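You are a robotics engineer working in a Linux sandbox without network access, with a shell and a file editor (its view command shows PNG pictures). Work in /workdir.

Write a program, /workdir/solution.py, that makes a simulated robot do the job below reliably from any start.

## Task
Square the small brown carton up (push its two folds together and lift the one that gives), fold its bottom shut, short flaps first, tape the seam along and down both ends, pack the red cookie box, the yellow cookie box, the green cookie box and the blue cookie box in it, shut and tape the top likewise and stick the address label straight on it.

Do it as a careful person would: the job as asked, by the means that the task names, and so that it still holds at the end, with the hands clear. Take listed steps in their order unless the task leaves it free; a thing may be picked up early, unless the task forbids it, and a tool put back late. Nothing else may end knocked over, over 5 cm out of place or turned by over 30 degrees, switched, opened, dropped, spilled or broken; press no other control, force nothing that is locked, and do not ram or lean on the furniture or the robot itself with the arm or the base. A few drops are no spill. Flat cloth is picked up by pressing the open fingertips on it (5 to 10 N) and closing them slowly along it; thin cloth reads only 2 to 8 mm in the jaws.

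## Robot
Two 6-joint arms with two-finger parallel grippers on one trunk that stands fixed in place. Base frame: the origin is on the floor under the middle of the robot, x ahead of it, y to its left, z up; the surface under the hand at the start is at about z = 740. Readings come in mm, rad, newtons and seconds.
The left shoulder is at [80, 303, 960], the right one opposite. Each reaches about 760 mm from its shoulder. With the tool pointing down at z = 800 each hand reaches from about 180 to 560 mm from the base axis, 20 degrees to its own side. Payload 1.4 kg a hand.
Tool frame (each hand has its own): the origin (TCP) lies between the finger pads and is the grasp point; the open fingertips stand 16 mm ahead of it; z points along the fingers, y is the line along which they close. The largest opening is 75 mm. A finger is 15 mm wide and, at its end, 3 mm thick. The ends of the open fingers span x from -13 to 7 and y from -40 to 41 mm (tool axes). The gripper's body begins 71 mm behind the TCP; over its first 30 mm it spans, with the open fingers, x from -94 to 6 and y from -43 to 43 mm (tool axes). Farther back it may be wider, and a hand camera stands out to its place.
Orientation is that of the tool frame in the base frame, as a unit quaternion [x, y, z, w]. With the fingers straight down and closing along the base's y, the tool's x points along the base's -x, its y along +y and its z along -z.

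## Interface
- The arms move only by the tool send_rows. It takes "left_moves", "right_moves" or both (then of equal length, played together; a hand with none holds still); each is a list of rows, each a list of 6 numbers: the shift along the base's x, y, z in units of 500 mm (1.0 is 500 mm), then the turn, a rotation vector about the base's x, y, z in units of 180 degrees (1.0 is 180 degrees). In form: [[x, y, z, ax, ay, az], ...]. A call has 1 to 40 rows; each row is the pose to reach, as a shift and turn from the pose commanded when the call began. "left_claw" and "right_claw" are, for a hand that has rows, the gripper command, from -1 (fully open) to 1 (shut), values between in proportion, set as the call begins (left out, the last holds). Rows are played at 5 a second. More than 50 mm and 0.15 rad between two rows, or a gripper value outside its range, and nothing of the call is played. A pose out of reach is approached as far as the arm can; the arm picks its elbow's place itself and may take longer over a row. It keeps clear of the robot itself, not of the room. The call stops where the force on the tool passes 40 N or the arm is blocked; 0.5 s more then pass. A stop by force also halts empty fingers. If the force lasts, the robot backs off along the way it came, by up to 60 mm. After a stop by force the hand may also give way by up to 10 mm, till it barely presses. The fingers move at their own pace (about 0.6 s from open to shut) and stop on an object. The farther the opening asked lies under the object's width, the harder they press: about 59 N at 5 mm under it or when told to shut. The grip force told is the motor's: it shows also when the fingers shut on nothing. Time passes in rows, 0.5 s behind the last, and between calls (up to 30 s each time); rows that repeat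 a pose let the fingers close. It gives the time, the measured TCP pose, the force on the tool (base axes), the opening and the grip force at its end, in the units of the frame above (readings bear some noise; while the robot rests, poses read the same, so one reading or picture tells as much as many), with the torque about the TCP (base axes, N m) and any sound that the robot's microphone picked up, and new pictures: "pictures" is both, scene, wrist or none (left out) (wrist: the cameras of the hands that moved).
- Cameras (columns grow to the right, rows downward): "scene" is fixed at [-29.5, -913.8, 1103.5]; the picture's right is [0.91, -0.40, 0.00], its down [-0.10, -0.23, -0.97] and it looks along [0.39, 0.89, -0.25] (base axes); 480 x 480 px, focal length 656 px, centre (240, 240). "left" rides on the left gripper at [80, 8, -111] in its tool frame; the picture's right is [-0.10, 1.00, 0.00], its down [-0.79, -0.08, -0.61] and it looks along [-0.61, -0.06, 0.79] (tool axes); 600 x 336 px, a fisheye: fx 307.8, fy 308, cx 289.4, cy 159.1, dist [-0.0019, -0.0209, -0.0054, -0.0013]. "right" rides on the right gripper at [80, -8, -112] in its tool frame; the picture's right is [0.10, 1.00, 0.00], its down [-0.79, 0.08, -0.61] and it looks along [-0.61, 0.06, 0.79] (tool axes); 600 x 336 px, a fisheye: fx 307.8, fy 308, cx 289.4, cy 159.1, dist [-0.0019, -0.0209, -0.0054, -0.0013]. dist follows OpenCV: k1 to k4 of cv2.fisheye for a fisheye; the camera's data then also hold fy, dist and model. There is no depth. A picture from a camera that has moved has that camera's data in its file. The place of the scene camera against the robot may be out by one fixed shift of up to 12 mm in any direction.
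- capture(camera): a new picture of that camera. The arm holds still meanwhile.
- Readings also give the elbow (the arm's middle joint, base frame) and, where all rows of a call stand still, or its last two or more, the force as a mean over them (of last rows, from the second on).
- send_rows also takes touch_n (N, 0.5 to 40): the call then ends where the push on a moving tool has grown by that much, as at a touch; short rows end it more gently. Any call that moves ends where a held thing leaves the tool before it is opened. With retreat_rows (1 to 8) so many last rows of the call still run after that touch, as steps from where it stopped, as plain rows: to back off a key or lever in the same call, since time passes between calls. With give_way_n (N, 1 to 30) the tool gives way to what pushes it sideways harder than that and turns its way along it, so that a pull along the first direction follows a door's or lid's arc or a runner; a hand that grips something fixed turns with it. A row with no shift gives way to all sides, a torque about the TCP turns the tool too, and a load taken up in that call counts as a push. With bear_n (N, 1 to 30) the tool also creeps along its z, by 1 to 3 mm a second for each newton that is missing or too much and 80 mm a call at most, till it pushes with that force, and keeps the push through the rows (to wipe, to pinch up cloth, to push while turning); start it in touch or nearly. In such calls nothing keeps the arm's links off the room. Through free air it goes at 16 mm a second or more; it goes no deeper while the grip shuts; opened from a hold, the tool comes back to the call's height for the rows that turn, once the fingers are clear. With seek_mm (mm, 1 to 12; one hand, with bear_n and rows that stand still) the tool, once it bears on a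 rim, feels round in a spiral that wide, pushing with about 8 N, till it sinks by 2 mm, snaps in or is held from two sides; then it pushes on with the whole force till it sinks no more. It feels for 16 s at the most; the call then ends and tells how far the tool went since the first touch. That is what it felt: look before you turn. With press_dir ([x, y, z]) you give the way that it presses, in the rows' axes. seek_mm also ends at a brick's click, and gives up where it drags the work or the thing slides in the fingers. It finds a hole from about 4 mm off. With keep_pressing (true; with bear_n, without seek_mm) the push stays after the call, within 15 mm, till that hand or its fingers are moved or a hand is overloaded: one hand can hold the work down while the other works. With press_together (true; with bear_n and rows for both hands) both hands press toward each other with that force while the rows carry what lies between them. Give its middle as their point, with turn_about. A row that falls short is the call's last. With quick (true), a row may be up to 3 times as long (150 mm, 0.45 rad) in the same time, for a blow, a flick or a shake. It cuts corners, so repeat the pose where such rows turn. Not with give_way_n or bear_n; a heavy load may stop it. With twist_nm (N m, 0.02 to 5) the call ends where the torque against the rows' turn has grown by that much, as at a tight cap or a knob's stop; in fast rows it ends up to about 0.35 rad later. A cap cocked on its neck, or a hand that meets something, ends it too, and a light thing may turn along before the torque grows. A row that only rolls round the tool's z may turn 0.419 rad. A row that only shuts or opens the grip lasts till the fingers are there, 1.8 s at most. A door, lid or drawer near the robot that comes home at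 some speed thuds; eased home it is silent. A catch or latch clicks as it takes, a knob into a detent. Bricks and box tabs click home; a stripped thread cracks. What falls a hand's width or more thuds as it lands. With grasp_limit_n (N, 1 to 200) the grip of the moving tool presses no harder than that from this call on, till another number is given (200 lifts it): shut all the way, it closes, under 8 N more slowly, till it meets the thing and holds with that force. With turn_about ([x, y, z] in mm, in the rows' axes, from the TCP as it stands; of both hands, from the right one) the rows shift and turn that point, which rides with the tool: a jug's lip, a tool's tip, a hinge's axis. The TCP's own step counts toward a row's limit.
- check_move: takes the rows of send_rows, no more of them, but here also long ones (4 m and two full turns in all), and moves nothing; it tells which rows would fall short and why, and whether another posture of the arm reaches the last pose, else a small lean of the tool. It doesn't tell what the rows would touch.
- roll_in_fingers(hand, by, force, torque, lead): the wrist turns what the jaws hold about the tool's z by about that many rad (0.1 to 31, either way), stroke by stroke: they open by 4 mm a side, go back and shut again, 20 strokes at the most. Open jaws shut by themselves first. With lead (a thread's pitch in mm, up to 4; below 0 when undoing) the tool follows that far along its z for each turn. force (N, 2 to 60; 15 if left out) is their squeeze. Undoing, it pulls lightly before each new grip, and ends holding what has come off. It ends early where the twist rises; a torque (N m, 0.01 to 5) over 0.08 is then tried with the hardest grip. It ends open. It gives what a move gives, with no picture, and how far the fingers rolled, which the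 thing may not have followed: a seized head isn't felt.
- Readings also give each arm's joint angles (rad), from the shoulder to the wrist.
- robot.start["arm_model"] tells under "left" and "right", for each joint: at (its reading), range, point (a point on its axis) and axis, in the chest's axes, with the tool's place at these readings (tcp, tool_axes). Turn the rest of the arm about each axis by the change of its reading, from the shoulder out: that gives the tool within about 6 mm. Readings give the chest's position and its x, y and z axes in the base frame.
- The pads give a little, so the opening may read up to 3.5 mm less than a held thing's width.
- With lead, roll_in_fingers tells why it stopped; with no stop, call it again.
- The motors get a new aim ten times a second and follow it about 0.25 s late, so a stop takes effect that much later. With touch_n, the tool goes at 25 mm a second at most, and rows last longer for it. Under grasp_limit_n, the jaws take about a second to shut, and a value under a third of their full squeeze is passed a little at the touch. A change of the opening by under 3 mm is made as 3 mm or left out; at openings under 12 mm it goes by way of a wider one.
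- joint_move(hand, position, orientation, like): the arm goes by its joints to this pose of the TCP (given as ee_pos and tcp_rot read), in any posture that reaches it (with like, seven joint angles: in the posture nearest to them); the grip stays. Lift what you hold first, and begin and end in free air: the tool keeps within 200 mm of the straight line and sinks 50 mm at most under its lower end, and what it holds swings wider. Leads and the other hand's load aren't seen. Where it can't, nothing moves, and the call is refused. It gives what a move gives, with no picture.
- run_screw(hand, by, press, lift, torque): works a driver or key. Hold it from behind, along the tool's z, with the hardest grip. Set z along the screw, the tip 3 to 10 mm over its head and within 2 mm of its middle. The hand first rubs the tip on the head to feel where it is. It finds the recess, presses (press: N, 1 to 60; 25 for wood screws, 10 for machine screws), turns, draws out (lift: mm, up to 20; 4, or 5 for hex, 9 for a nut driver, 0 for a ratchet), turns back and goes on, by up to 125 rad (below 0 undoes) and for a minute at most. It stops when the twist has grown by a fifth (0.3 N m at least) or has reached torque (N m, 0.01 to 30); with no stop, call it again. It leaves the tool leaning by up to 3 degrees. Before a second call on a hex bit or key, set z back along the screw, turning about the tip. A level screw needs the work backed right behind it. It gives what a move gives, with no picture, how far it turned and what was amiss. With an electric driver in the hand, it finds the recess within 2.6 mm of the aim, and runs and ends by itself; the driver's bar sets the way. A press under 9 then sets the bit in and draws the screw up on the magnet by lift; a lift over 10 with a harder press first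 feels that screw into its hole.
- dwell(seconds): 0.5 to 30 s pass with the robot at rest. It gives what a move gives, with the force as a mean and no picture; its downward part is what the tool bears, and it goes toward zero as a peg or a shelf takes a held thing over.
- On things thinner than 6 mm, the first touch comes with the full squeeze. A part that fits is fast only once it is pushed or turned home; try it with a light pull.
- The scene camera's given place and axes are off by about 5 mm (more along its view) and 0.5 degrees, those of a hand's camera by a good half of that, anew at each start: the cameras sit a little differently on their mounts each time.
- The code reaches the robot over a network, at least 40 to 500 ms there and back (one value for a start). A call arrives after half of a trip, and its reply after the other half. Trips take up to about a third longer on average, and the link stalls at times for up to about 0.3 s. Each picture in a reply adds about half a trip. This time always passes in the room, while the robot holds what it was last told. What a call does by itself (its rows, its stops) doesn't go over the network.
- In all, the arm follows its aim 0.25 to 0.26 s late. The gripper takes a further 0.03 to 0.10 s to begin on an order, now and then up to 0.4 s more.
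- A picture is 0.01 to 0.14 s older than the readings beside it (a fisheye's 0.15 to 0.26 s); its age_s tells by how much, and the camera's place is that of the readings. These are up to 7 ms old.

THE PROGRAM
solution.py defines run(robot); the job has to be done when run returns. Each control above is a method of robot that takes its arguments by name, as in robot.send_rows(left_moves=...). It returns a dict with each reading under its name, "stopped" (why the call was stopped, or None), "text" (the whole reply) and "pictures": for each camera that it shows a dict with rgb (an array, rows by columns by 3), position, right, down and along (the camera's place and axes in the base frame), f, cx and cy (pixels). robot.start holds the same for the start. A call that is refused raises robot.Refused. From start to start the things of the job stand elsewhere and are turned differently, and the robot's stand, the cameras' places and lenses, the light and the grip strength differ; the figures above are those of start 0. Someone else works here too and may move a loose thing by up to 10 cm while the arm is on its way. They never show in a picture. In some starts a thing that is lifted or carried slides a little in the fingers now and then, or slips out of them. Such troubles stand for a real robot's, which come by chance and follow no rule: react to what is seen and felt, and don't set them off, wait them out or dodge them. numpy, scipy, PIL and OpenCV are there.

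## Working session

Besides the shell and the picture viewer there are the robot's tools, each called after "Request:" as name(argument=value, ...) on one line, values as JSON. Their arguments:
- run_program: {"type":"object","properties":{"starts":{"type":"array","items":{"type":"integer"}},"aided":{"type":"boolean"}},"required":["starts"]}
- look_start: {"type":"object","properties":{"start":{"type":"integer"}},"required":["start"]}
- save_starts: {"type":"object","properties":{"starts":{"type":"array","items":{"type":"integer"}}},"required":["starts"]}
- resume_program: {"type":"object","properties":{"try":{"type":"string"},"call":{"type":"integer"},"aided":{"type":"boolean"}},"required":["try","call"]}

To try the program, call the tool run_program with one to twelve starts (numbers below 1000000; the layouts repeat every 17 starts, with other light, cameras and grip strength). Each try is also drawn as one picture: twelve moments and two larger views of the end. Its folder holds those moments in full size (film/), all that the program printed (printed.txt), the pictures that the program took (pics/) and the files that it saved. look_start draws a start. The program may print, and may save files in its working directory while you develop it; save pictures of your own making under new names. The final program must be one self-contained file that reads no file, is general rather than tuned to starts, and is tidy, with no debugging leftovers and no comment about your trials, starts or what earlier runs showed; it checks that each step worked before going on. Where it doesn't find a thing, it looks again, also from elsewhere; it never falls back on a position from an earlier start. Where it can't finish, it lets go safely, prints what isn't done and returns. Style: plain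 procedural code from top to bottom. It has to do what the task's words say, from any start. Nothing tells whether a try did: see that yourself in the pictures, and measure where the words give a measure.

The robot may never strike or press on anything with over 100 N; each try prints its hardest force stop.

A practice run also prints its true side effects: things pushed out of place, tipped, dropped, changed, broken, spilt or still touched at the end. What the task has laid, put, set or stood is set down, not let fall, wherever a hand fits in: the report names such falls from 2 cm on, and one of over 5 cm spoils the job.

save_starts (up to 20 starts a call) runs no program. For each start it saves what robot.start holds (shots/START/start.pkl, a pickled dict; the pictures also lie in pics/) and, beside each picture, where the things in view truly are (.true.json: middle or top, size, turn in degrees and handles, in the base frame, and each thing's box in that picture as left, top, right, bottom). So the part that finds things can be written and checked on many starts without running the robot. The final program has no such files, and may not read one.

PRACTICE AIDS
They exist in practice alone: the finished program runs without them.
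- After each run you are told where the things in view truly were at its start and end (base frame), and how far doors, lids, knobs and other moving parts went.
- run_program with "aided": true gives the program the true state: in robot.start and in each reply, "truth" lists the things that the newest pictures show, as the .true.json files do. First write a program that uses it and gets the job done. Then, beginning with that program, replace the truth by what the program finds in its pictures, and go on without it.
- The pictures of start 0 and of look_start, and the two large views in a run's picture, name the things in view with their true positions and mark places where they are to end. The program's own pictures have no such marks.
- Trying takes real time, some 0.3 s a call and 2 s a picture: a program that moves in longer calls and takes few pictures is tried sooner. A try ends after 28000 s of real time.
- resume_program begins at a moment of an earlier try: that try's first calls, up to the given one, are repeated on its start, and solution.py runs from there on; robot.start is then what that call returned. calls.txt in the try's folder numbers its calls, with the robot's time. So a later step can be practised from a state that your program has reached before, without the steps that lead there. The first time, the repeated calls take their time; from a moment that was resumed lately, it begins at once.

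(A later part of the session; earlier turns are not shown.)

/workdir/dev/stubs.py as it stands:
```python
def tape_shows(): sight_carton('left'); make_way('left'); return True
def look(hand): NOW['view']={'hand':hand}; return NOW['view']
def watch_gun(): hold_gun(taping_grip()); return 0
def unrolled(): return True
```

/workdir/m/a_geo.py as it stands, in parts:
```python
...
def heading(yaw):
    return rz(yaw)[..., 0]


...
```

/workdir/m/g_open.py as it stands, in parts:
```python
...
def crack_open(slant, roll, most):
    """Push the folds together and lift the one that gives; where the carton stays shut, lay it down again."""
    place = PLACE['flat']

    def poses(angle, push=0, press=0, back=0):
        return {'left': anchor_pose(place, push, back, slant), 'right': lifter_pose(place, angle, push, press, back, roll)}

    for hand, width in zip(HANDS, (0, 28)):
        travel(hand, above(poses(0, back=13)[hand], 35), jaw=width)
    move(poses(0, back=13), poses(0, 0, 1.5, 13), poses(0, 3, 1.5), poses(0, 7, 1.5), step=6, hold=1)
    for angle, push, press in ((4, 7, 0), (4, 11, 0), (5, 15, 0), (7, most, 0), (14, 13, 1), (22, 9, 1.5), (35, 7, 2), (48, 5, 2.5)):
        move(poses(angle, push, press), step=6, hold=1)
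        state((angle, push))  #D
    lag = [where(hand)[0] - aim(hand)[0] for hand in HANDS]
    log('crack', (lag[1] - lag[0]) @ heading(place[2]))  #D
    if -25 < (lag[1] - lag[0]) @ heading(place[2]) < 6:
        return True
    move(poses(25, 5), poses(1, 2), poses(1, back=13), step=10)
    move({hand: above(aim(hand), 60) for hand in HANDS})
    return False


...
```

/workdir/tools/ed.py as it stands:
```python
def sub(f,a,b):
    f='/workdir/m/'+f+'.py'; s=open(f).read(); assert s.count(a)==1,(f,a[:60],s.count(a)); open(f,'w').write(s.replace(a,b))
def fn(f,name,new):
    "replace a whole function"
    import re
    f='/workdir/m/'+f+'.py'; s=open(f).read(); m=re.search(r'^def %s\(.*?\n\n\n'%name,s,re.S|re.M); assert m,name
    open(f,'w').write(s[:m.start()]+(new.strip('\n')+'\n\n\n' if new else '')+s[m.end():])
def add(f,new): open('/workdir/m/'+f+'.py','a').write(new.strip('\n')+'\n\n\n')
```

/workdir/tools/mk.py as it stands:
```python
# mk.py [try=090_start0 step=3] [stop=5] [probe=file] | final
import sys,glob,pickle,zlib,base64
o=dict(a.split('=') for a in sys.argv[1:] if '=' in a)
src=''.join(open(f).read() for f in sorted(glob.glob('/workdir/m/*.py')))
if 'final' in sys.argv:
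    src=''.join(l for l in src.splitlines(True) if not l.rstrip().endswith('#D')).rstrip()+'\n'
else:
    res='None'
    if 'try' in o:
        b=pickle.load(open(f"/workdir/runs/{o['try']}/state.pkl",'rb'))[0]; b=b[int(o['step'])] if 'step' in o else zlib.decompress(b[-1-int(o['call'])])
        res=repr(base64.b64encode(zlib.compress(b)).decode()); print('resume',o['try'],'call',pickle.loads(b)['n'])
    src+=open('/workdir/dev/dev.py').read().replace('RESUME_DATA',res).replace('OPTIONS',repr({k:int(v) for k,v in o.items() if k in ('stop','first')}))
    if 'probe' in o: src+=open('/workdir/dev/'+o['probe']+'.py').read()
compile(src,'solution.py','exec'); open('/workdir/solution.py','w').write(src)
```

Request:
resume_program(try="128_start20", call=114, aided=true)

```text
start 20: the program ran to its end; ended at 299 s after 31 calls; force stops 0; side effects: none; picture: runs/131_start20/film.png
truly, at the start (base frame, mm): small brown carton middle [326.0, 75.0, 741.0], turned -86.0 degrees; red cookie box middle [322.0, 368.0, 759.0], turned -81.0 degrees; small brown carton inside top [281.0, 72.0, 818.0], turned -86.0 degrees; yellow cookie box middle [338.0, 258.0, 759.0], turned -169.0 degrees; green cookie box middle [434.0, 375.0, 759.0], turned -44.0 degrees; blue cookie box middle [499.0, 221.0, 759.0], turned -153.0 degrees; address label middle [442.0, -398.0, 815.0], turned -86.0 degrees; small brown carton back bottom flap middle [248.0, -80.0, 750.0], turned to 0.0 degrees (shut 90.0, open 0.0); small brown carton back wall middle [336.0, -75.0, 750.0], turned to 178.0 degrees (shut 90.0, open 0.0); small brown carton front bottom flap middle [238.0, 69.0, 741.0], turned to 0.0 degrees (shut 90.0, open 0.0); small brown carton left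 bottom flap middle [240.0, 95.0, 748.0], turned to 0.0 degrees (shut 90.0, open 0.0); small brown carton left wall middle [324.0, 100.0, 748.0], turned to 2.0 degrees (shut 90.0, open 0.0); small brown carton back top flap middle [423.0, -69.0, 750.0], turned to 0.0 degrees (shut 90.0, open 0.0); small brown carton front top flap middle [414.0, 81.0, 741.0], turned to 0.0 degrees (shut 90.0, open 0.0); small brown carton left top flap middle [409.0, 106.0, 748.0], turned to 0.0 degrees (shut 90.0, open 0.0); red tape gun middle [358.0, -280.0, 769.0], turned 14.0 degrees
truly, at the end (base frame, mm): small brown carton middle [405.0, 37.0, 741.0], turned -89.0 degrees; red cookie box middle [322.0, 368.0, 759.0], turned -81.0 degrees; small brown carton inside top [360.0, 36.0, 818.0], turned -89.0 degrees; yellow cookie box middle [497.0, 415.0, 759.0], turned -80.0 degrees; green cookie box middle [411.0, 431.0, 759.0], turned 79.0 degrees; blue cookie box middle [325.0, 508.0, 759.0], turned -62.0 degrees; address label middle [442.0, -398.0, 815.0], turned -86.0 degrees; small brown carton back bottom flap middle [317.0, 29.0, 895.0], turned to 0.0 degrees (shut 90.0, open 0.0); small brown carton right bottom flap middle [322.0, -70.0, 818.0], turned to 0.1 degrees (shut 90.0, open 0.0); small brown carton left wall middle [403.0, 135.0, 818.0], turned to 87.5 degrees (shut 90.0, open 0.0); small brown carton left bottom flap middle [318.0, 134.0, 818.0], turned to 0.0 degrees (shut 90.0, open 0.0); small brown carton left top flap middle [487.0, 137.0, 818.0], turned to 0.0 degrees (shut 90.0, open 0.0); small brown carton back wall middle [405.0, 31.0, 895.0], turned to 92.5 degrees (shut 90.0, open 0.0); small brown carton right wall middle [407.0, -68.0,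 818.0], turned to 87.5 degrees (shut 90.0, open 0.0); small brown carton back top flap middle [493.0, 32.0, 895.0], turned to 0.0 degrees (shut 90.0, open 0.0); small brown carton front bottom flap middle [317.0, 35.0, 742.0], turned to 0.3 degrees (shut 90.0, open 0.0)
truly, parts that move: small brown carton back bottom flap turns from 90 (shut) to 0 (open) degrees: 0 at the start, 0 to 0 on the way, 0 at the end; small brown carton back wall turns from 90 (shut) to 0 (open) degrees: 178 at the start, 45 to 178 on the way, 92.5 at the end; small brown carton front bottom flap turns from 90 (shut) to 0 (open) degrees: 0 at the start, 0 to 0.4 on the way, 0.3 at the end; small brown carton left bottom flap turns from 90 (shut) to 0 (open) degrees: 0 at the start, 0 to 0 on the way, 0 at the end; small brown carton left wall turns from 90 (shut) to 0 (open) degrees: 2 at the start, 2 to 135 on the way, 87.5 at the end; small brown carton back top flap turns from 90 (shut) to 0 (open) degrees: 0 at the start, 0 to 0 on the way, 0 at the end; small brown carton front top flap turns from 90 (shut) to 0 (open) degrees: 0 at the start, 0 to 0 on the way, 0 at the end; small brown carton left top flap turns from 90 (shut) to 0 (open) degrees: 0 at the start, 0 to 0 on the way, 0 at the end
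OK to 3 # 145
```

```bash
cd /workdir && cut -c1-230 runs/131_start20/log.txt | head -40; python3 tools/mk.py try=128_start21 step=2 stop=3
```

```text
#114 == 2 squaring the carton up t 237 cpu 0
#117 flat [399.3 61.9 -90.5] 0.97 miss [-3.7 -2.1 -0.5]
#121 slid l d[-8 4 -4] F[-2 3 6] w0 r d[-7 -13 -3] F[0 3 6] w0 th2
#125 flat [405.1 40.4 -90.2] 0.98 miss [2.1 -23.6 -0.2]
#129 (4, 7) l d[-4 -4 0] F[0 6 1] w0 r d[0 5 -2] F[2 -5 0] w28 th2
#130 (4, 11) l d[-6 -5 0] F[0 10 2] w0 r d[0 7 -1] F[0 -9 -1] w29 th5
#131 (5, 15) l d[-8 -6 -1] F[1 15 3] w0 r d[2 9 2] F[1 -13 1] w29 th7
#132 (7, 18) l d[-8 -7 0] F[0 20 5] w0 r d[3 9 5] F[2 -16 2] w29 th10
#133 (14, 13) l d[-7 -5 -1] F[-1 10 3] w0 r d[0 6 2] F[3 -10 1] w29 th15
#134 (22, 9) l d[-3 -4 -1] F[-2 6 -1] w0 r d[-1 4 -1] F[2 -6 1] w28 th21
#135 (35, 7) l d[-4 -3 -1] F[1 5 0] w0 r d[-2 -1 -3] F[0 -8 2] w28 th31
#136 (48, 5) l d[-3 -2 -2] F[0 5 0] w0 r d[0 -3 -1] F[0 -5 1] w28 th44
#136 crack 0.74
#137 65 l d[-2 0 -3] F[0 4 -2] w0 r d[4 -1 4] F[-1 -5 5] w28 th63
#138 80 l d[-3 4 -6] F[1 5 -3] w0 r d[3 6 6] F[-1 -4 4] w28 th78
#139 85 l d[-4 0 -5] F[1 3 -2] w0 r d[2 8 8] F[1 -1 4] w28 th86
#140 96 l d[-4 0 -5] F[1 2 -2] w0 r d[2 10 7] F[-1 -1 8] w28 th98
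#142 139 l d[-2 2 -1] F[-1 0 -1] w0 r d[10 1 15] F[-1 -4 10] w28 th135
#143 off l d[-2 2 -1] F[-1 0 -2] w0 r d[-1 0 -2] F[0 1 -1] w28 th88
#145 tube [402.7 -34.9 -89.3 85.8] 0.75 miss [-3.6 3.1 -0.3]
resume 128_start21 call 120
```

Request:
resume_program(try="128_start21", call=120, aided=true)

```text
start 21: the program ran to its end; ended at 320 s after 31 calls; force stops 0; side effects: none; picture: runs/132_start21/film.png
truly, at the start (base frame, mm): red cookie box middle [437.0, 376.0, 759.0], turned -102.0 degrees; small brown carton inside top [412.0, 39.0, 818.0], turned -101.0 degrees; yellow cookie box middle [543.0, 223.0, 759.0], turned 1.0 degrees; green cookie box middle [688.0, 219.0, 759.0], turned 95.0 degrees; blue cookie box middle [632.0, -95.0, 759.0], turned -161.0 degrees; address label middle [447.0, -472.0, 815.0], turned -91.0 degrees; small brown carton back bottom flap middle [340.0, -100.0, 750.0], turned to 0.0 degrees (shut 90.0, open 0.0); small brown carton right bottom flap middle [339.0, -125.0, 744.0], turned to -0.0 degrees (shut 90.0, open 0.0); small brown carton back wall middle [427.0, -117.0, 750.0], turned to 178.0 degrees (shut 90.0, open 0.0); small brown carton right wall middle [422.0, -142.0, 744.0], turned to 2.0 degrees (shut 90.0, open 0.0); small brown carton left bottom flap middle [378.0, 71.0, 748.0], turned to 0.0 degrees (shut 90.0, open 0.0); small brown carton front bottom flap middle [370.0, 47.0, 741.0], turned to 0.0 degrees (shut 90.0, open 0.0); small brown carton left wall middle [461.0, 55.0, 748.0], turned to 2.0 degrees (shut 90.0, open 0.0); small brown carton back top flap middle [513.0, -134.0, 750.0], turned to 0.0 degrees (shut 90.0, open 0.0); red tape gun middle [425.0, -311.0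, 769.0], turned 6.0 degrees; small brown carton left top flap middle [544.0, 38.0, 748.0], turned to 0.0 degrees (shut 90.0, open 0.0)
truly, at the end (base frame, mm): 
truly, parts that move: small brown carton back bottom flap turns from 90 (shut) to 0 (open) degrees: 0 at the start, 0 to 0 on the way, 0 at the end; small brown carton right bottom flap turns from 90 (shut) to 0 (open) degrees: -0 at the start, -0 to -0 on the way, -0 at the end; small brown carton back wall turns from 90 (shut) to 0 (open) degrees: 178 at the start, 178 to 178 on the way, 178 at the end; small brown carton right wall turns from 90 (shut) to 0 (open) degrees: 2 at the start, 2 to 2 on the way, 2 at the end; small brown carton left bottom flap turns from 90 (shut) to 0 (open) degrees: 0 at the start, 0 to 0 on the way, 0 at the end; small brown carton front bottom flap turns from 90 (shut) to 0 (open) degrees: 0 at the start, 0 to 0 on the way, 0 at the end; small brown carton left wall turns from 90 (shut) to 0 (open) degrees: 2 at the start, 2 to 2 on the way, 2 at the end; small brown carton back top flap turns from 90 (shut) to 0 (open) degrees: 0 at the start, 0 to 0 on the way, 0 at the end
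OK to 3 # 151
```

```bash
cd /workdir && cut -c1-230 runs/132_start21/log.txt | head -40; ls runs/132_start21/pics
```

```text
#120 == 2 squaring the carton up t 256 cpu 0
#123 flat [430.8 29.6 -87.4] 1.00 miss [-10.8 73.3 13.6]
#127 slid l d[-2 2 -2] F[0 4 5] w0 r d[-9 -7 -1] F[3 3 7] w0
#131 flat [428.8 3.2 -91.8] 0.98 miss [-12.9 46.8 9.2]
#135 (4, 7) l d[-3 -5 -1] F[0 6 1] w0 r d[0 4 -2] F[3 -6 -1] w29
#136 (4, 11) l d[-3 -6 0] F[2 10 2] w0 r d[1 6 -1] F[0 -10 -1] w29
#137 (5, 15) l d[-3 -7 0] F[0 15 3] w0 r d[2 7 -1] F[1 -14 0] w29
#138 (7, 18) l d[-4 -8 0] F[1 17 4] w0 r d[2 8 3] F[3 -15 2] w29
#139 (14, 13) l d[-3 -5 0] F[0 10 1] w0 r d[-5 5 1] F[1 -10 0] w29
#140 (22, 9) l d[-3 -4 0] F[1 6 1] w0 r d[-3 0 -4] F[1 -6 1] w28
#141 (35, 7) l d[-2 -4 0] F[0 6 -1] w0 r d[-3 -2 -2] F[0 -8 2] w28
#142 (48, 5) l d[-2 -2 0] F[1 6 1] w0 r d[-3 -7 -3] F[0 -6 3] w28
#142 crack 4.8
#143 65 l d[-2 1 -2] F[0 3 -2] w0 r d[-1 -2 5] F[-1 -6 5] w28
#144 80 l d[-1 3 -5] F[1 3 -2] w0 r d[4 5 8] F[-3 -3 4] w28
#145 85 l d[1 2 -6] F[1 3 -2] w0 r d[4 8 10] F[1 -1 6] w28
#146 96 l d[1 1 -6] F[1 3 -3] w0 r d[4 9 9] F[-2 -1 9] w28
#148 139 l d[2 1 -2] F[0 0 -1] w0 r d[-2 4 17] F[-2 -4 10] w28
#149 off l d[2 1 -2] F[0 0 -1] w0 r d[-1 -1 -4] F[2 1 0] w28
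#151 tube [427. -20.1 -89.2 87.2] 0.93 miss [-14.7 23.5 11.8]
148_left.json
148_left.png
152_left.json
152_left.png
161_left.json
161_left.png
184_right.json
184_right.png
```

View /workdir/runs/132_start21/film.png

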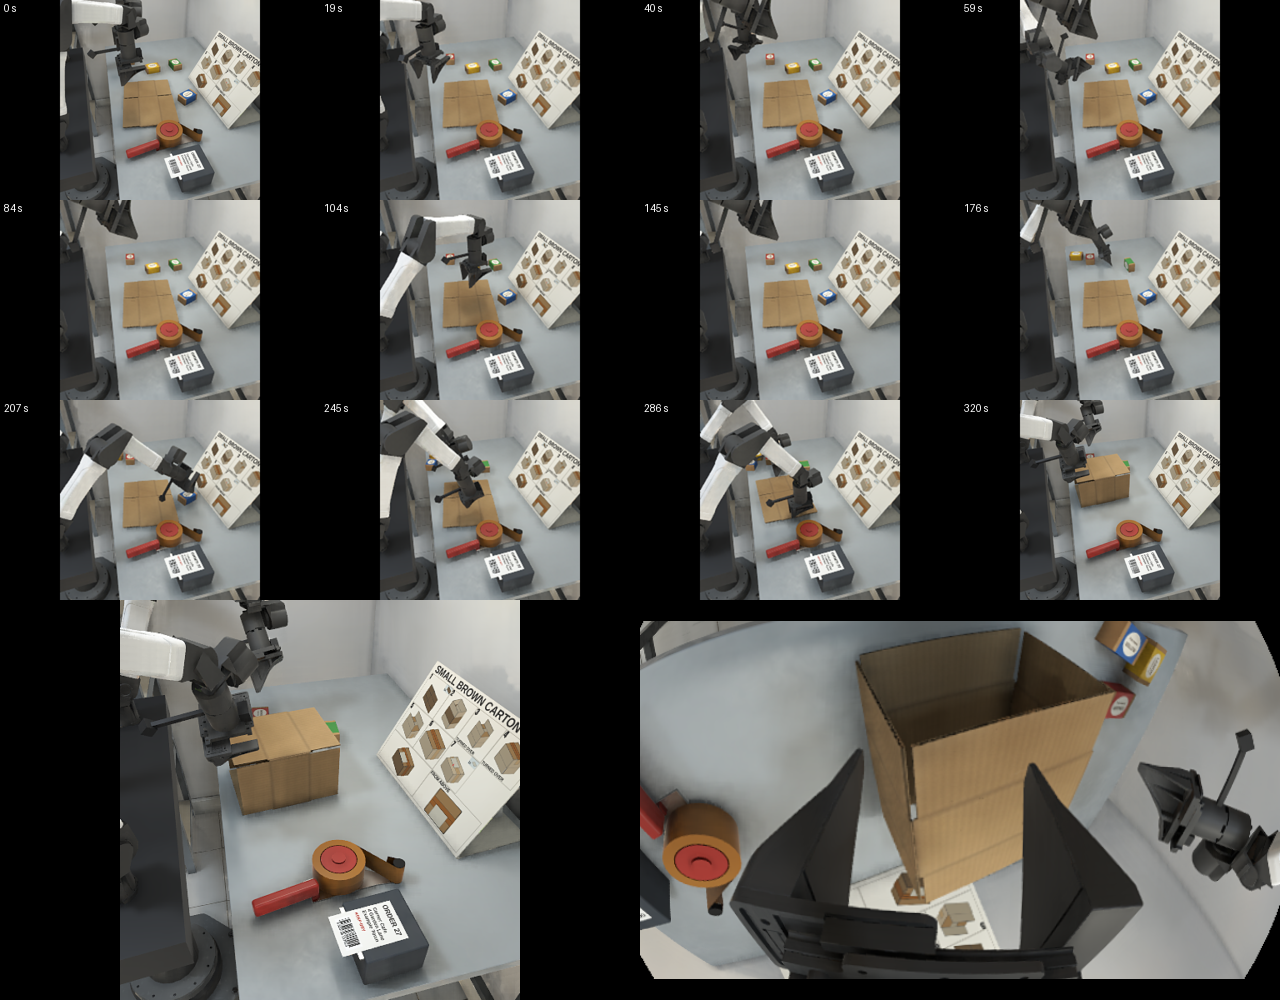

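```bash
cd /workdir && cat > /tmp/e.py <<'EOF'
exec(open('tools/ed.py').read())
sub('g_open', 'heading(place[2]) < 6:\n        return True', 'heading(place[2]) < 11:\n        return True')
sub('g_open', 'if -25 < (lag', 'if -20 < (lag')
EOF
python3 /tmp/e.py; python3 tools/mk.py try=128_start18 step=12
```

```text
resume 128_start18 call 411
```

Request:
resume_program(try="128_start18", call=411, aided=true)

```text
start 18: the program ran to its end; ended at 1062 s after 99 calls; force stops 0; side effects: none; picture: runs/133_start18/film.png
truly, at the start (base frame, mm): small brown carton middle [412.0, 87.0, 741.0], turned -90.0 degrees; red cookie box middle [355.0, 397.0, 759.0], turned 170.0 degrees; small brown carton inside top [368.0, 88.0, 818.0], turned -90.0 degrees; yellow cookie box middle [361.0, 302.0, 759.0], turned 106.0 degrees; green cookie box middle [568.0, 343.0, 759.0], turned 70.0 degrees; blue cookie box middle [588.0, 241.0, 759.0], turned -162.0 degrees; address label middle [493.0, -393.0, 815.0], turned -90.0 degrees; small brown carton back bottom flap middle [323.0, -62.0, 750.0], turned to 0.0 degrees (shut 90.0, open 0.0); small brown carton back wall middle [411.0, -63.0, 750.0], turned to 178.0 degrees (shut 90.0, open 0.0); small brown carton front bottom flap middle [324.0, 88.0, 741.0], turned to 0.0 degrees (shut 90.0, open 0.0); small brown carton left bottom flap middle [328.0, 113.0, 748.0], turned to 0.0 degrees (shut 90.0, open 0.0); small brown carton left wall middle [412.0, 112.0, 748.0], turned to 2.0 degrees (shut 90.0, open 0.0); small brown carton back top flap middle [499.0, -63.0, 750.0], turned to 0.0 degrees (shut 90.0, open 0.0); red tape gun middle [418.0, -269.0, 769.0], turned 10.0 degrees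; small brown carton front top flap middle [500.0, 87.0, 741.0], turned to 0.0 degrees (shut 90.0, open 0.0); small brown carton left top flap middle [497.0, 112.0, 748.0], turned to 0.0 degrees (shut 90.0, open 0.0)
truly, at the end (base frame, mm): small brown carton middle [485.0, -14.0, 791.0], turned -88.0 degrees; address label middle [373.0, -15.0, 843.0], turned 2.0 degrees; small brown carton right top flap middle [410.0, -82.0, 838.0], turned to 90.0 degrees (shut 90.0, open 0.0); small brown carton left top flap middle [408.0, 45.0, 838.0], turned to 90.0 degrees (shut 90.0, open 0.0); small brown carton back top flap middle [371.0, -22.0, 841.0], turned to 90.3 degrees (shut 90.0, open 0.0); small brown carton right wall middle [412.0, -120.0, 791.0], turned to 88.0 degrees (shut 90.0, open 0.0); small brown carton left wall middle [406.0, 83.0, 791.0], turned to 88.0 degrees (shut 90.0, open 0.0); small brown carton front top flap middle [447.0, -15.0, 841.0], turned to 89.9 degrees (shut 90.0, open 0.0); red tape gun middle [406.0, -270.0, 769.0], turned 11.0 degrees
truly, parts that move: small brown carton back bottom flap turns from 90 (shut) to 0 (open) degrees: 0 at the start, -7.8 to 90.3 on the way, 90 at the end; small brown carton back wall turns from 90 (shut) to 0 (open) degrees: 178 at the start, 45 to 178 on the way, 92 at the end; small brown carton front bottom flap turns from 90 (shut) to 0 (open) degrees: 0 at the start, 0 to 90.3 on the way, 90 at the end; small brown carton left bottom flap turns from 90 (shut) to 0 (open) degrees: 0 at the start, 0 to 151.9 on the way, 89.7 at the end; small brown carton left wall turns from 90 (shut) to 0 (open) degrees: 2 at the start, 2 to 135 on the way, 88 at the end; small brown carton back top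 flap turns from 90 (shut) to 0 (open) degrees: 0 at the start, -1.5 to 90.3 on the way, 90.3 at the end; small brown carton front top flap turns from 90 (shut) to 0 (open) degrees: 0 at the start, -5.6 to 89.9 on the way, 89.9 at the end; small brown carton left top flap turns from 90 (shut) to 0 (open) degrees: 0 at the start, 0 to 134.4 on the way, 90 at the end
OK to 15 # 510
```

```bash
cd /workdir && cut -c1-200 runs/133_start18/log.txt | grep -v ' seat ' | head -60; tools/end 133_start18
```

```text
#411 == 12 taping the top t 862 cpu 1
#413 (-145, -54, 78, 0, 0) rol [-142 -5 -49] true [-142 -3 -46] e79 t92 c [408 -16] -89
#415 (-130, -54, 78, 0, 0) rol [-127 -2 -53] true [-126 0 -50] e79 t92 c [408 -16] -89
#417 (-119, -54, 78, 0, 0) rol [-117 -3 -54] true [-116 -1 -51] e79 t92 c [408 -16] -89
#419 (-114.5, -54, 78, 1.5, 0) rol [-112 -2 -53] true [-113 -1 -50] e79 t92 c [408 -16] -89
#421 (-114.5, -54, 78, 3, 0) rol [-111 -2 -54] true [-114 1 -51] e78 t92 c [408 -16] -89
#422 !  heard: rip
#423 (-114.5, -54, 78, 4.5, 0) rol [-109 1 -57] true [-114 3 -54] e77 t91 c [408 -16] -89
#424 !  heard: snap, rip
#425 (-114.5, -46, 76, 4.5, 0) rol [-109 -1 -45] true [-110 1 -43] e77 t91 c [408 -16] -89
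#426 !  heard: rip
#427 (-114.5, -33, 70, 4.5, 0) rol [-110 -2 -30] true [-114 0 -28] e70 t92 c [408 -16] -89
#428 !  heard: rip
#429 (-114.5, -15, 63, 4.5, 0) rol [-110 -1 -17] true [-113 2 -14] e63 t91 c [408 -16] -89
#431 (-90, 9, 56, 0, 0) rol [-87 -1 10] true [-88 2 13] e56 t92 c [408 -16] -89
#432 !  heard: rip
#433 !  heard: rip
#434 (-52, 11.5, 56, 0, 7.5) rol [-58 3 7] true [-59 6 11] e55 t91 c [408 -16] -89
#437 !  heard: rip, rip
#438 (-10, 11.5, 50, 0, 7.5) rol [-10 0 7] true [-10 3 11] e49 t91 c [408 -16] -89
#439 !  heard: rip, rip
#440 (40, 11.5, 45, 0, 7.5) rol [40 0 7] true [40 2 10] e44 t91 c [408 -16] -89
#441 !  heard: rip, rip
#442 (88, 11.5, 40, 0, 7.5) rol [90 -1 8] true [89 1 11] e39 t91 c [408 -16] -89
#444 (118, -16, 37, 0, 0) rol [127 -3 -13] true [128 -1 -12] e38 t91 c [408 -16] -89
#444 plans [(13, 2), (11, 2), (10, 2), (8, 2), (8, 2)]
#446 (118, -16, 30, 0, 0) rol [122 -2 -14] true [123 1 -15] e31 t91 c [408 -16] -89
#448 ? every row is in reach
#450 !  heard: rip
#451 (114.5, -16, 30, -4, 0) rol [111 2 -21] true [116 7 -21] e29 t91 c [408 -16] -89
#452 !  heard: rip
#453 (114.5, -35, 29, -4, 0) rol [111 -1 -31] true [117 4 -32] e29 t92 c [408 -16] -89
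#454 !  heard: rip
#455 (114.5, -54, 28, -4, 0) rol [112 -1 -52] true [117 5 -52] e28 t91 c [408 -16] -89
#456 !  heard: snap, rip
#457 (114.5, -54, 40, -4, 0) rol [112 -1 -61] true [118 5 -62] e39 t91 c [408 -16] -89
#459 (130, -54, 42, 0, 0) rol [134 -1 -49] true [135 1 -50] e43 t91 c [408 -16] -89
#462 !  heard: snap
#463 (-130, 55, 60, 0, 0) rol [-126 -7 55] true [-123 -2 58] e61 t92 c [408 -17] -89
#465 carton [408.2 -19.8 -88.2 1.5] 0.95 miss [-0.3 -2.8 0.9]
#465 tape 0.74 0.43
#466 == 13 putting the tape gun back t 949 cpu 5
#470 gun down [362.5 -274. 74.1] [367. -271. 769.] y75.0 t0
#473 gun [366. -269.8 75.1] 0.87 miss [-1. 1.2 0.1]
#475 gun [364.7 -270.7 75.6] 0.85 miss [-2.3 0.3 0.6]
#480 dragged gun [417.8 -267.1 10.3] [406. -270. 769.] y11.0 t0
#483 gun [405.5 -269. 11.2] 0.92 miss [-0.5 1. 0.2]
#483 == 14 sticking the label on t 988 cpu 7
#486 label [493. -395.2 -0.9] 0.98 miss [0. -2.2 -0.9]
#489 label [493.4 -395.3 -0.6] 0.98 miss [0.4 -2.3 -0.6]
#493 peeled [479. -393. 911.] y-91.0 t47
#495 carton [408.1 -19.3 -88.5 1.6] 0.88 miss [-1.4 -1.8 0.1]
#500 hangs [0.9 0.6 -0.6 10.8] 0.43 [369. 56. 912.] y1.0 t52 (array([409.5, -17.5, 791. ]), np.float64(-88.58905917961727))
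#504 laid [373. -15. 843.] y2.0 t0 (array([409., -18., 791.]), np.float64(-88.29864539467387))
#509 carton [409.6 -19.6 -88.2 0.2] 1.00 miss [0.6 -1.1 0.1]
#509 pressed [-5.2 5.1 0.5] 1.00 [373. -15. 843.] y2.0 t0 (array([409. , -18.5, 791. ]), np.float64(-88.3070215623711))
```

View /workdir/view/a.png

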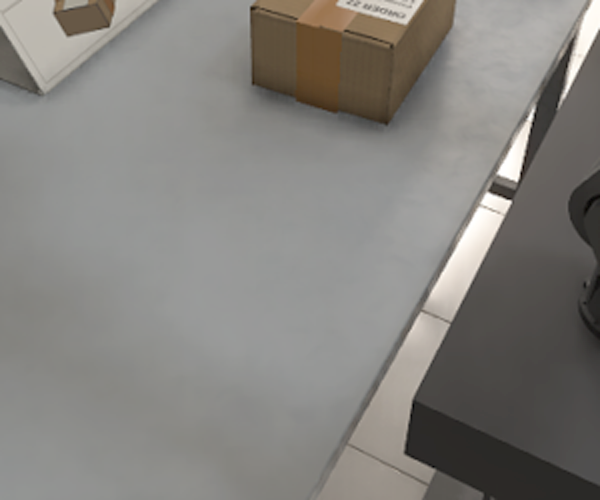

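```bash
cd /workdir
nproc; timeout 500 python3 dev/sim.py "[5,8,10,11,12,15,16]" "[0]" 2>&1 | tail -12; python3 tools/mk.py
```

```text
2
5.0 ok n359 18s | 
8.0 ok n363 19s | 
10.0 ok n343 21s | 
11.0 ok n361 20s | 
12.0 ok n344 17s | turn_over* r gun=0; turn_over r gun=0
15.0 ok n358 19s | turn_over* r gun=0; turn_over r gun=0
16.0 ok n368 21s | turn_over r gun=-1; turn_over r gun=-3
```

Request:
run_program(starts=[22,27,28,29,32,33], aided=true)

```text
start 22: the program ran to its end; ended at 1089 s after 513 calls; force stops 0; side effects: none; picture: runs/134_start22/film.png
truly, at the start (base frame, mm): small brown carton middle [377.0, 119.0, 741.0], turned -64.0 degrees; red cookie box middle [331.0, 358.0, 759.0], turned 132.0 degrees; small brown carton inside top [337.0, 100.0, 818.0], turned -64.0 degrees; yellow cookie box middle [512.0, 396.0, 759.0], turned -14.0 degrees; green cookie box middle [354.0, 485.0, 759.0], turned 62.0 degrees; blue cookie box middle [575.0, 224.0, 759.0], turned 159.0 degrees; address label middle [606.0, -375.0, 815.0], turned -100.0 degrees; small brown carton front bottom flap middle [297.0, 81.0, 741.0], turned to 0.0 degrees (shut 90.0, open 0.0); small brown carton left bottom flap middle [290.0, 105.0, 748.0], turned to 0.0 degrees (shut 90.0, open 0.0); small brown carton back bottom flap middle [362.0, -54.0, 750.0], turned to 0.0 degrees (shut 90.0, open 0.0); small brown carton right bottom flap middle [376.0, -76.0, 744.0], turned to -0.0 degrees (shut 90.0, open 0.0); small brown carton left wall middle [366.0, 141.0, 748.0], turned to 2.0 degrees (shut 90.0, open 0.0); small brown carton back wall middle [442.0, -16.0, 750.0], turned to 178.0 degrees (shut 90.0, open 0.0); small brown carton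 right wall middle [452.0, -39.0, 744.0], turned to 2.0 degrees (shut 90.0, open 0.0); small brown carton left top flap middle [442.0, 178.0, 748.0], turned to 0.0 degrees (shut 90.0, open 0.0); small brown carton front top flap middle [456.0, 157.0, 741.0], turned to 0.0 degrees (shut 90.0, open 0.0)
truly, at the end (base frame, mm): small brown carton middle [484.0, -13.0, 791.0], turned -90.0 degrees; small brown carton inside top [408.0, -12.0, 747.0], turned -90.0 degrees; address label middle [372.0, -11.0, 843.0], turned 0.0 degrees; small brown carton right top flap middle [406.0, -79.0, 838.0], turned to 90.0 degrees (shut 90.0, open 0.0); small brown carton left top flap middle [409.0, 49.0, 838.0], turned to 90.0 degrees (shut 90.0, open 0.0); small brown carton back top flap middle [369.0, -17.0, 841.0], turned to 90.3 degrees (shut 90.0, open 0.0); small brown carton right wall middle [407.0, -117.0, 791.0], turned to 88.0 degrees (shut 90.0, open 0.0); red tape gun middle [364.0, -274.0, 769.0], turned 12.0 degrees; small brown carton left wall middle [408.0, 87.0, 791.0], turned to 88.0 degrees (shut 90.0, open 0.0); small brown carton front top flap middle [446.0, -13.0, 841.0], turned to 90.0 degrees (shut 90.0, open 0.0)
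truly, parts that move: small brown carton front bottom flap turns from 90 (shut) to 0 (open) degrees: 0 at the start, -0.5 to 90.3 on the way, 90 at the end; small brown carton left bottom flap turns from 90 (shut) to 0 (open) degrees: 0 at the start, 0 to 152.2 on the way, 89.7 at the end; small brown carton back bottom flap turns from 90 (shut) to 0 (open) degrees: 0 at the start, -7.5 to 90 on the way, 90 at the end; small brown carton right bottom flap turns from 90 (shut) to 0 (open) degrees: -0 at the start, -0.1 to 151.7 on the way, 89.7 at the end; small brown carton left wall turns from 90 (shut) to 0 (open) degrees: 2 at the start, 2 to 135 on the way, 88 at the end; small brown carton back wall turns from 90 (shut) to 0 (open) degrees: 178 at the start, 45 to 178 on the way, 92 at the end; small brown carton right wall turns from 90 (shut) to 0 (open) degrees: 2 at the start, 2 to 135 on the way, 88 at the end; small brown carton left top flap turns from 90 (shut) to 0 (open) degrees: 0 at the start, 0 to 134.4 on the way, 90 at the end
OK to 15 # 513

start 27: the program ran to its end; ended at 1003 s after 506 calls; force stops 0; side effects: none; picture: runs/134_start27/film.png
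truly, at the start (base frame, mm): small brown carton middle [260.0, 84.0, 741.0], turned -86.0 degrees; red cookie box middle [291.0, 331.0, 759.0], turned -126.0 degrees; small brown carton inside top [216.0, 81.0, 818.0], turned -86.0 degrees; yellow cookie box middle [413.0, 270.0, 759.0], turned 12.0 degrees; green cookie box middle [478.0, 423.0, 759.0], turned 8.0 degrees; blue cookie box middle [320.0, 503.0, 759.0], turned -155.0 degrees; address label middle [465.0, -407.0, 815.0], turned -97.0 degrees; small brown carton back wall middle [271.0, -65.0, 750.0], turned to 178.0 degrees (shut 90.0, open 0.0); small brown carton left wall middle [259.0, 110.0, 748.0], turned to 2.0 degrees (shut 90.0, open 0.0); small brown carton right wall middle [273.0, -90.0, 744.0], turned to 2.0 degrees (shut 90.0, open 0.0); small brown carton back top flap middle [359.0, -59.0, 750.0], turned to 0.0 degrees (shut 90.0, open 0.0); small brown carton back bottom flap middle [183.0, -71.0, 750.0], turned to 0.0 degrees (shut 90.0, open 0.0); small brown carton front top flap middle [348.0, 91.0, 741.0], turned to 0.0 degrees (shut 90.0, open 0.0); small brown carton left top flap middle [343.0, 116.0, 748.0], turned to 0.0 degrees (shut 90.0, open 0.0); small brown carton front bottom flap middle [173.0, 78.0, 741.0], turned to 0.0 degrees (shut 90.0, open 0.0); small brown carton left bottom flap middle [174.0, 103.0, 748.0], turned to 0.0 degrees (shut 90.0, open 0.0)
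truly, at the end (base frame, mm): small brown carton middle [486.0, -9.0, 791.0], turned -88.0 degrees; address label middle [373.0, -13.0, 843.0], turned 2.0 degrees; small brown carton right top flap middle [411.0, -77.0, 838.0], turned to 90.0 degrees (shut 90.0, open 0.0); small brown carton left top flap middle [408.0, 50.0, 838.0], turned to 90.0 degrees (shut 90.0, open 0.0); small brown carton back top flap middle [371.0, -18.0, 841.0], turned to 90.3 degrees (shut 90.0, open 0.0); red tape gun middle [335.0, -248.0, 769.0], turned 5.0 degrees; small brown carton left wall middle [406.0, 88.0, 791.0], turned to 88.0 degrees (shut 90.0, open 0.0); small brown carton right wall middle [413.0, -115.0, 791.0], turned to 88.0 degrees (shut 90.0, open 0.0); small brown carton front top flap middle [448.0, -10.0, 841.0], turned to 89.9 degrees (shut 90.0, open 0.0)
truly, parts that move: small brown carton back wall turns from 90 (shut) to 0 (open) degrees: 178 at the start, 45 to 178 on the way, 92 at the end; small brown carton left wall turns from 90 (shut) to 0 (open) degrees: 2 at the start, 2 to 135 on the way, 88 at the end; small brown carton right wall turns from 90 (shut) to 0 (open) degrees: 2 at the start, 2 to 135 on the way, 88 at the end; small brown carton back top flap turns from 90 (shut) to 0 (open) degrees: 0 at the start, -1.6 to 90.3 on the way, 90.3 at the end; small brown carton back bottom flap turns from 90 (shut) to 0 (open) degrees: 0 at the start, -8.3 to 90.2 on the way, 90 at the end; small brown carton front top flap turns from 90 (shut) to 0 (open) degrees: 0 at the start, -5.9 to 89.9 on the way, 89.9 at the end; small brown carton left top flap turns from 90 (shut) to 0 (open) degrees: 0 at the start, -0.4 to 134.4 on the way, 90 at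 the end; small brown carton front bottom flap turns from 90 (shut) to 0 (open) degrees: 0 at the start, 0 to 90.3 on the way, 90 at the end
OK to 15 # 506

start 28: the program ran to its end; ended at 1081 s after 546 calls; force stops 0; side effects: none; picture: runs/134_start28/film.png
truly, at the start (base frame, mm): small brown carton middle [397.0, 79.0, 741.0], turned -77.0 degrees; red cookie box middle [505.0, 313.0, 759.0], turned -27.0 degrees; small brown carton inside top [354.0, 69.0, 818.0], turned -77.0 degrees; yellow cookie box middle [397.0, 313.0, 759.0], turned -122.0 degrees; green cookie box middle [615.0, 229.0, 759.0], turned -90.0 degrees; blue cookie box middle [529.0, 465.0, 759.0], turned -179.0 degrees; address label middle [426.0, -418.0, 815.0], turned -104.0 degrees; small brown carton back bottom flap middle [346.0, -87.0, 750.0], turned to 0.0 degrees (shut 90.0, open 0.0); small brown carton front bottom flap middle [312.0, 59.0, 741.0], turned to 0.0 degrees (shut 90.0, open 0.0); small brown carton left bottom flap middle [309.0, 84.0, 748.0], turned to 0.0 degrees (shut 90.0, open 0.0); small brown carton back wall middle [432.0, -67.0, 750.0], turned to 178.0 degrees (shut 90.0, open 0.0); small brown carton left wall middle [392.0, 103.0, 748.0], turned to 2.0 degrees (shut 90.0, open 0.0); small brown carton back top flap middle [518.0, -47.0, 750.0], turned to 0.0 degrees (shut 90.0, open 0.0); small brown carton front top flap middle [483.0, 99.0, 741.0], turned to 0.0 degrees (shut 90.0, open 0.0); small brown carton left top flap middle [474.0, 123.0, 748.0], turned to 0.0 degrees (shut 90.0, open 0.0); apple middle [-26.0, 698.0, 831.0], turned 24.0 degrees
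truly, at the end (base frame, mm): small brown carton middle [492.0, -12.0, 791.0], turned -87.0 degrees; address label middle [381.0, -17.0, 844.0], turned 5.0 degrees; small brown carton right top flap middle [418.0, -82.0, 838.0], turned to 90.0 degrees (shut 90.0, open 0.0); small brown carton left top flap middle [413.0, 45.0, 838.0], turned to 90.0 degrees (shut 90.0, open 0.0); small brown carton back top flap middle [377.0, -23.0, 841.0], turned to 90.3 degrees (shut 90.0, open 0.0); small brown carton right wall middle [421.0, -120.0, 791.0], turned to 88.1 degrees (shut 90.0, open 0.0); small brown carton front top flap middle [454.0, -14.0, 842.0], turned to 88.9 degrees (shut 90.0, open 0.0); small brown carton left wall middle [410.0, 83.0, 791.0], turned to 88.1 degrees (shut 90.0, open 0.0); red tape gun middle [479.0, -249.0, 769.0], turned 4.0 degrees
truly, parts that move: small brown carton back bottom flap turns from 90 (shut) to 0 (open) degrees: 0 at the start, -8 to 90.1 on the way, 90 at the end; small brown carton front bottom flap turns from 90 (shut) to 0 (open) degrees: 0 at the start, 0 to 90.3 on the way, 90 at the end; small brown carton left bottom flap turns from 90 (shut) to 0 (open) degrees: 0 at the start, -0.1 to 152.2 on the way, 89.7 at the end; small brown carton back wall turns from 90 (shut) to 0 (open) degrees: 178 at the start, 45 to 178 on the way, 91.9 at the end; small brown carton left wall turns from 90 (shut) to 0 (open) degrees: 2 at the start, 2 to 135 on the way, 88.1 at the end; small brown carton back top flap turns from 90 (shut) to 0 (open) degrees: 0 at the start, -0.5 to 90.3 on the way, 90.3 at the end; small brown carton front top flap turns from 90 (shut) to 0 (open) degrees: 0 at the start, -6.1 to 88.9 on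 the way, 88.9 at the end; small brown carton left top flap turns from 90 (shut) to 0 (open) degrees: 0 at the start, -0.1 to 134.4 on the way, 90 at the end
OK to 15 # 546

start 29: the program ran to its end; ended at 1204 s after 516 calls; force stops 0; side effects: none; picture: runs/134_start29/film.png
truly, at the start (base frame, mm): red cookie box middle [352.0, 433.0, 759.0], turned -135.0 degrees; small brown carton inside top [435.0, 97.0, 818.0], turned -109.0 degrees; yellow cookie box middle [339.0, 313.0, 759.0], turned -168.0 degrees; green cookie box middle [564.0, 278.0, 759.0], turned 126.0 degrees; blue cookie box middle [532.0, 473.0, 759.0], turned -77.0 degrees; address label middle [574.0, -381.0, 815.0], turned -87.0 degrees; small brown carton back bottom flap middle [345.0, -31.0, 750.0], turned to 0.0 degrees (shut 90.0, open 0.0); small brown carton back wall middle [428.0, -60.0, 750.0], turned to 178.0 degrees (shut 90.0, open 0.0); small brown carton front bottom flap middle [394.0, 111.0, 741.0], turned to 0.0 degrees (shut 90.0, open 0.0); small brown carton left bottom flap middle [406.0, 133.0, 748.0], turned to 0.0 degrees (shut 90.0, open 0.0); small brown carton left wall middle [485.0, 105.0, 748.0], turned to 2.0 degrees (shut 90.0, open 0.0); small brown carton back top flap middle [511.0, -89.0, 750.0], turned to 0.0 degrees (shut 90.0, open 0.0); small brown carton front top flap middle [560.0, 53.0, 741.0], turned to 0.0 degrees (shut 90.0, open 0.0); small brown carton left top flap middle [565.0, 78.0, 748.0], turned to 0.0 degrees (shut 90.0, open 0.0); red tape gun middle [539.0, -241.0, 769.0], turned 15.0 degrees
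truly, at the end (base frame, mm): small brown carton middle [486.0, -11.0, 791.0], turned -87.0 degrees; address label middle [374.0, -11.0, 843.0], turned 3.0 degrees; small brown carton right top flap middle [411.0, -81.0, 838.0], turned to 90.0 degrees (shut 90.0, open 0.0); small brown carton back top flap middle [371.0, -22.0, 841.0], turned to 90.3 degrees (shut 90.0, open 0.0); small brown carton left top flap middle [408.0, 46.0, 838.0], turned to 90.0 degrees (shut 90.0, open 0.0); small brown carton right wall middle [414.0, -119.0, 791.0], turned to 88.0 degrees (shut 90.0, open 0.0); small brown carton front top flap middle [448.0, -13.0, 841.0], turned to 89.9 degrees (shut 90.0, open 0.0)
truly, parts that move: small brown carton back bottom flap turns from 90 (shut) to 0 (open) degrees: 0 at the start, -7.5 to 90.3 on the way, 90 at the end; small brown carton back wall turns from 90 (shut) to 0 (open) degrees: 178 at the start, 45 to 178 on the way, 92 at the end; small brown carton front bottom flap turns from 90 (shut) to 0 (open) degrees: 0 at the start, -0.6 to 90.3 on the way, 90 at the end; small brown carton left bottom flap turns from 90 (shut) to 0 (open) degrees: 0 at the start, 0 to 151.9 on the way, 89.7 at the end; small brown carton left wall turns from 90 (shut) to 0 (open) degrees: 2 at the start, 2 to 135 on the way, 88 at the end; small brown carton back top flap turns from 90 (shut) to 0 (open) degrees: 0 at the start, -0.7 to 90.3 on the way, 90.3 at the end; small brown carton front top flap turns from 90 (shut) to 0 (open) degrees: 0 at the start, -6.4 to 90 on the way, 89.9 at the end; small brown carton left top flap turns from 90 (shut) to 0 (open) degrees: 0 at the start, 0 to 134.4 on the way, 90 at the end
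OK to 15 # 516

start 32: the program ran to its end; ended at 1068 s after 521 calls; force stops 0; side effects: none; picture: runs/134_start32/film.png
truly, at the start (base frame, mm): red cookie box middle [353.0, 408.0, 759.0], turned 174.0 degrees; small brown carton inside top [568.0, 25.0, 818.0], turned 178.0 degrees; yellow cookie box middle [440.0, 176.0, 759.0], turned 9.0 degrees; green cookie box middle [467.0, 403.0, 759.0], turned 161.0 degrees; blue cookie box middle [617.0, 220.0, 759.0], turned 152.0 degrees; address label middle [573.0, -374.0, 815.0], turned -85.0 degrees; small brown carton right wall middle [391.0, -12.0, 744.0], turned to 2.0 degrees (shut 90.0, open 0.0); small brown carton right top flap middle [388.0, -97.0, 744.0], turned to -0.0 degrees (shut 90.0, open 0.0); small brown carton back wall middle [416.0, -13.0, 750.0], turned to 178.0 degrees (shut 90.0, open 0.0); small brown carton back top flap middle [413.0, -101.0, 750.0], turned to 0.0 degrees (shut 90.0, open 0.0); small brown carton right bottom flap middle [395.0, 72.0, 744.0], turned to -0.0 degrees (shut 90.0, open 0.0); small brown carton back bottom flap middle [420.0, 74.0, 750.0], turned to 0.0 degrees (shut 90.0, open 0.0); small brown carton front bottom flap middle [570.0, 68.0, 741.0], turned to 0.0 degrees (shut 90.0, open 0.0); red tape gun middle [486.0, -257.0, 769.0], turned 15.0 degrees; small brown carton front top flap middle [562.0, -107.0, 741.0], turned to 0.0 degrees (shut 90.0, open 0.0); small brown carton left bottom flap middle [595.0, 64.0, 748.0], turned to 0.0 degrees (shut 90.0, open 0.0)
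truly, at the end (base frame, mm): small brown carton middle [486.0, -18.0, 791.0], turned -91.0 degrees; address label middle [374.0, -17.0, 843.0], turned -1.0 degrees; small brown carton right top flap middle [408.0, -83.0, 838.0], turned to 90.0 degrees (shut 90.0, open 0.0); small brown carton back top flap middle [371.0, -21.0, 841.0], turned to 90.3 degrees (shut 90.0, open 0.0); small brown carton left top flap middle [412.0, 44.0, 838.0], turned to 90.0 degrees (shut 90.0, open 0.0); small brown carton right wall middle [408.0, -121.0, 791.0], turned to 88.0 degrees (shut 90.0, open 0.0); small brown carton front top flap middle [448.0, -17.0, 841.0], turned to 90.1 degrees (shut 90.0, open 0.0); small brown carton left wall middle [411.0, 82.0, 791.0], turned to 88.0 degrees (shut 90.0, open 0.0); red tape gun middle [481.0, -259.0, 769.0], turned 15.0 degrees
truly, parts that move: small brown carton right wall turns from 90 (shut) to 0 (open) degrees: 2 at the start, 2 to 92.4 on the way, 88 at the end; small brown carton right top flap turns from 90 (shut) to 0 (open) degrees: -0 at the start, -1.5 to 134.3 on the way, 90 at the end; small brown carton back wall turns from 90 (shut) to 0 (open) degrees: 178 at the start, 45 to 178 on the way, 92 at the end; small brown carton back top flap turns from 90 (shut) to 0 (open) degrees: 0 at the start, 0 to 90.3 on the way, 90.3 at the end; small brown carton right bottom flap turns from 90 (shut) to 0 (open) degrees: -0 at the start, -0 to 151.7 on the way, 89.7 at the end; small brown carton back bottom flap turns from 90 (shut) to 0 (open) degrees: 0 at the start, -8.5 to 90.3 on the way, 90 at the end; small brown carton front bottom flap turns from 90 (shut) to 0 (open) degrees: 0 at the start, -0.1 to 90.3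 on the way, 90 at the end; small brown carton front top flap turns from 90 (shut) to 0 (open) degrees: 0 at the start, -6.5 to 90.2 on the way, 90.1 at the end
OK to 15 # 521

start 33: the program ran to its end; ended at 1100 s after 550 calls; force stops 1, the hardest at 40 N; side effects: none; picture: runs/134_start33/film.png
truly, at the start (base frame, mm): red cookie box middle [495.0, 415.0, 759.0], turned -148.0 degrees; small brown carton inside top [418.0, 87.0, 818.0], turned -95.0 degrees; yellow cookie box middle [644.0, 333.0, 759.0], turned -137.0 degrees; green cookie box middle [387.0, 268.0, 759.0], turned 102.0 degrees; blue cookie box middle [680.0, -14.0, 759.0], turned 97.0 degrees; address label middle [550.0, -449.0, 815.0], turned -94.0 degrees; small brown carton back bottom flap middle [362.0, -59.0, 750.0], turned to 0.0 degrees (shut 90.0, open 0.0); small brown carton right bottom flap middle [363.0, -84.0, 744.0], turned to -0.0 degrees (shut 90.0, open 0.0); small brown carton left bottom flap middle [380.0, 115.0, 748.0], turned to 0.0 degrees (shut 90.0, open 0.0); small brown carton back wall middle [449.0, -66.0, 750.0], turned to 178.0 degrees (shut 90.0, open 0.0); small brown carton right wall middle [447.0, -92.0, 744.0], turned to 2.0 degrees (shut 90.0, open 0.0); small brown carton front bottom flap middle [375.0, 90.0, 741.0], turned to 0.0 degrees (shut 90.0, open 0.0); small brown carton left wall middle [464.0, 108.0, 748.0], turned to 2.0 degrees (shut 90.0, open 0.0); small brown carton back top flap middle [537.0, -74.0, 750.0], turned to 0.0 degrees (shut 90.0, open 0.0); small brown carton right top flap middle [532.0, -99.0, 744.0], turned to -0.0 degrees (shut 90.0, open 0.0); small brown carton left top flap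 middle [548.0, 101.0, 748.0], turned to 0.0 degrees (shut 90.0, open 0.0)
truly, at the end (base frame, mm): small brown carton middle [487.0, -16.0, 791.0], turned -88.0 degrees; address label middle [371.0, -17.0, 843.0], turned 1.0 degrees; small brown carton right top flap middle [411.0, -84.0, 838.0], turned to 90.0 degrees (shut 90.0, open 0.0); small brown carton left top flap middle [409.0, 43.0, 838.0], turned to 90.0 degrees (shut 90.0, open 0.0); small brown carton back top flap middle [372.0, -24.0, 841.0], turned to 90.3 degrees (shut 90.0, open 0.0); small brown carton right wall middle [413.0, -122.0, 791.0], turned to 88.1 degrees (shut 90.0, open 0.0); small brown carton front top flap middle [449.0, -17.0, 841.0], turned to 90.2 degrees (shut 90.0, open 0.0); small brown carton left wall middle [407.0, 81.0, 791.0], turned to 88.1 degrees (shut 90.0, open 0.0)
truly, parts that move: small brown carton back bottom flap turns from 90 (shut) to 0 (open) degrees: 0 at the start, -8 to 90.3 on the way, 90 at the end; small brown carton right bottom flap turns from 90 (shut) to 0 (open) degrees: -0 at the start, -0 to 150.9 on the way, 89.7 at the end; small brown carton left bottom flap turns from 90 (shut) to 0 (open) degrees: 0 at the start, -0.1 to 152.1 on the way, 89.7 at the end; small brown carton back wall turns from 90 (shut) to 0 (open) degrees: 178 at the start, 45 to 178 on the way, 91.9 at the end; small brown carton right wall turns from 90 (shut) to 0 (open) degrees: 2 at the start, 2 to 135 on the way, 88.1 at the end; small brown carton front bottom flap turns from 90 (shut) to 0 (open) degrees: 0 at the start, -1.8 to 90.3 on the way, 90 at the end; small brown carton left wall turns from 90 (shut) to 0 (open) degrees: 2 at the start, 2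 to 135 on the way, 88.1 at the end; small brown carton back top flap turns from 90 (shut) to 0 (open) degrees: 0 at the start, -2.2 to 90.3 on the way, 90.3 at the end
OK to 15 # 550
```

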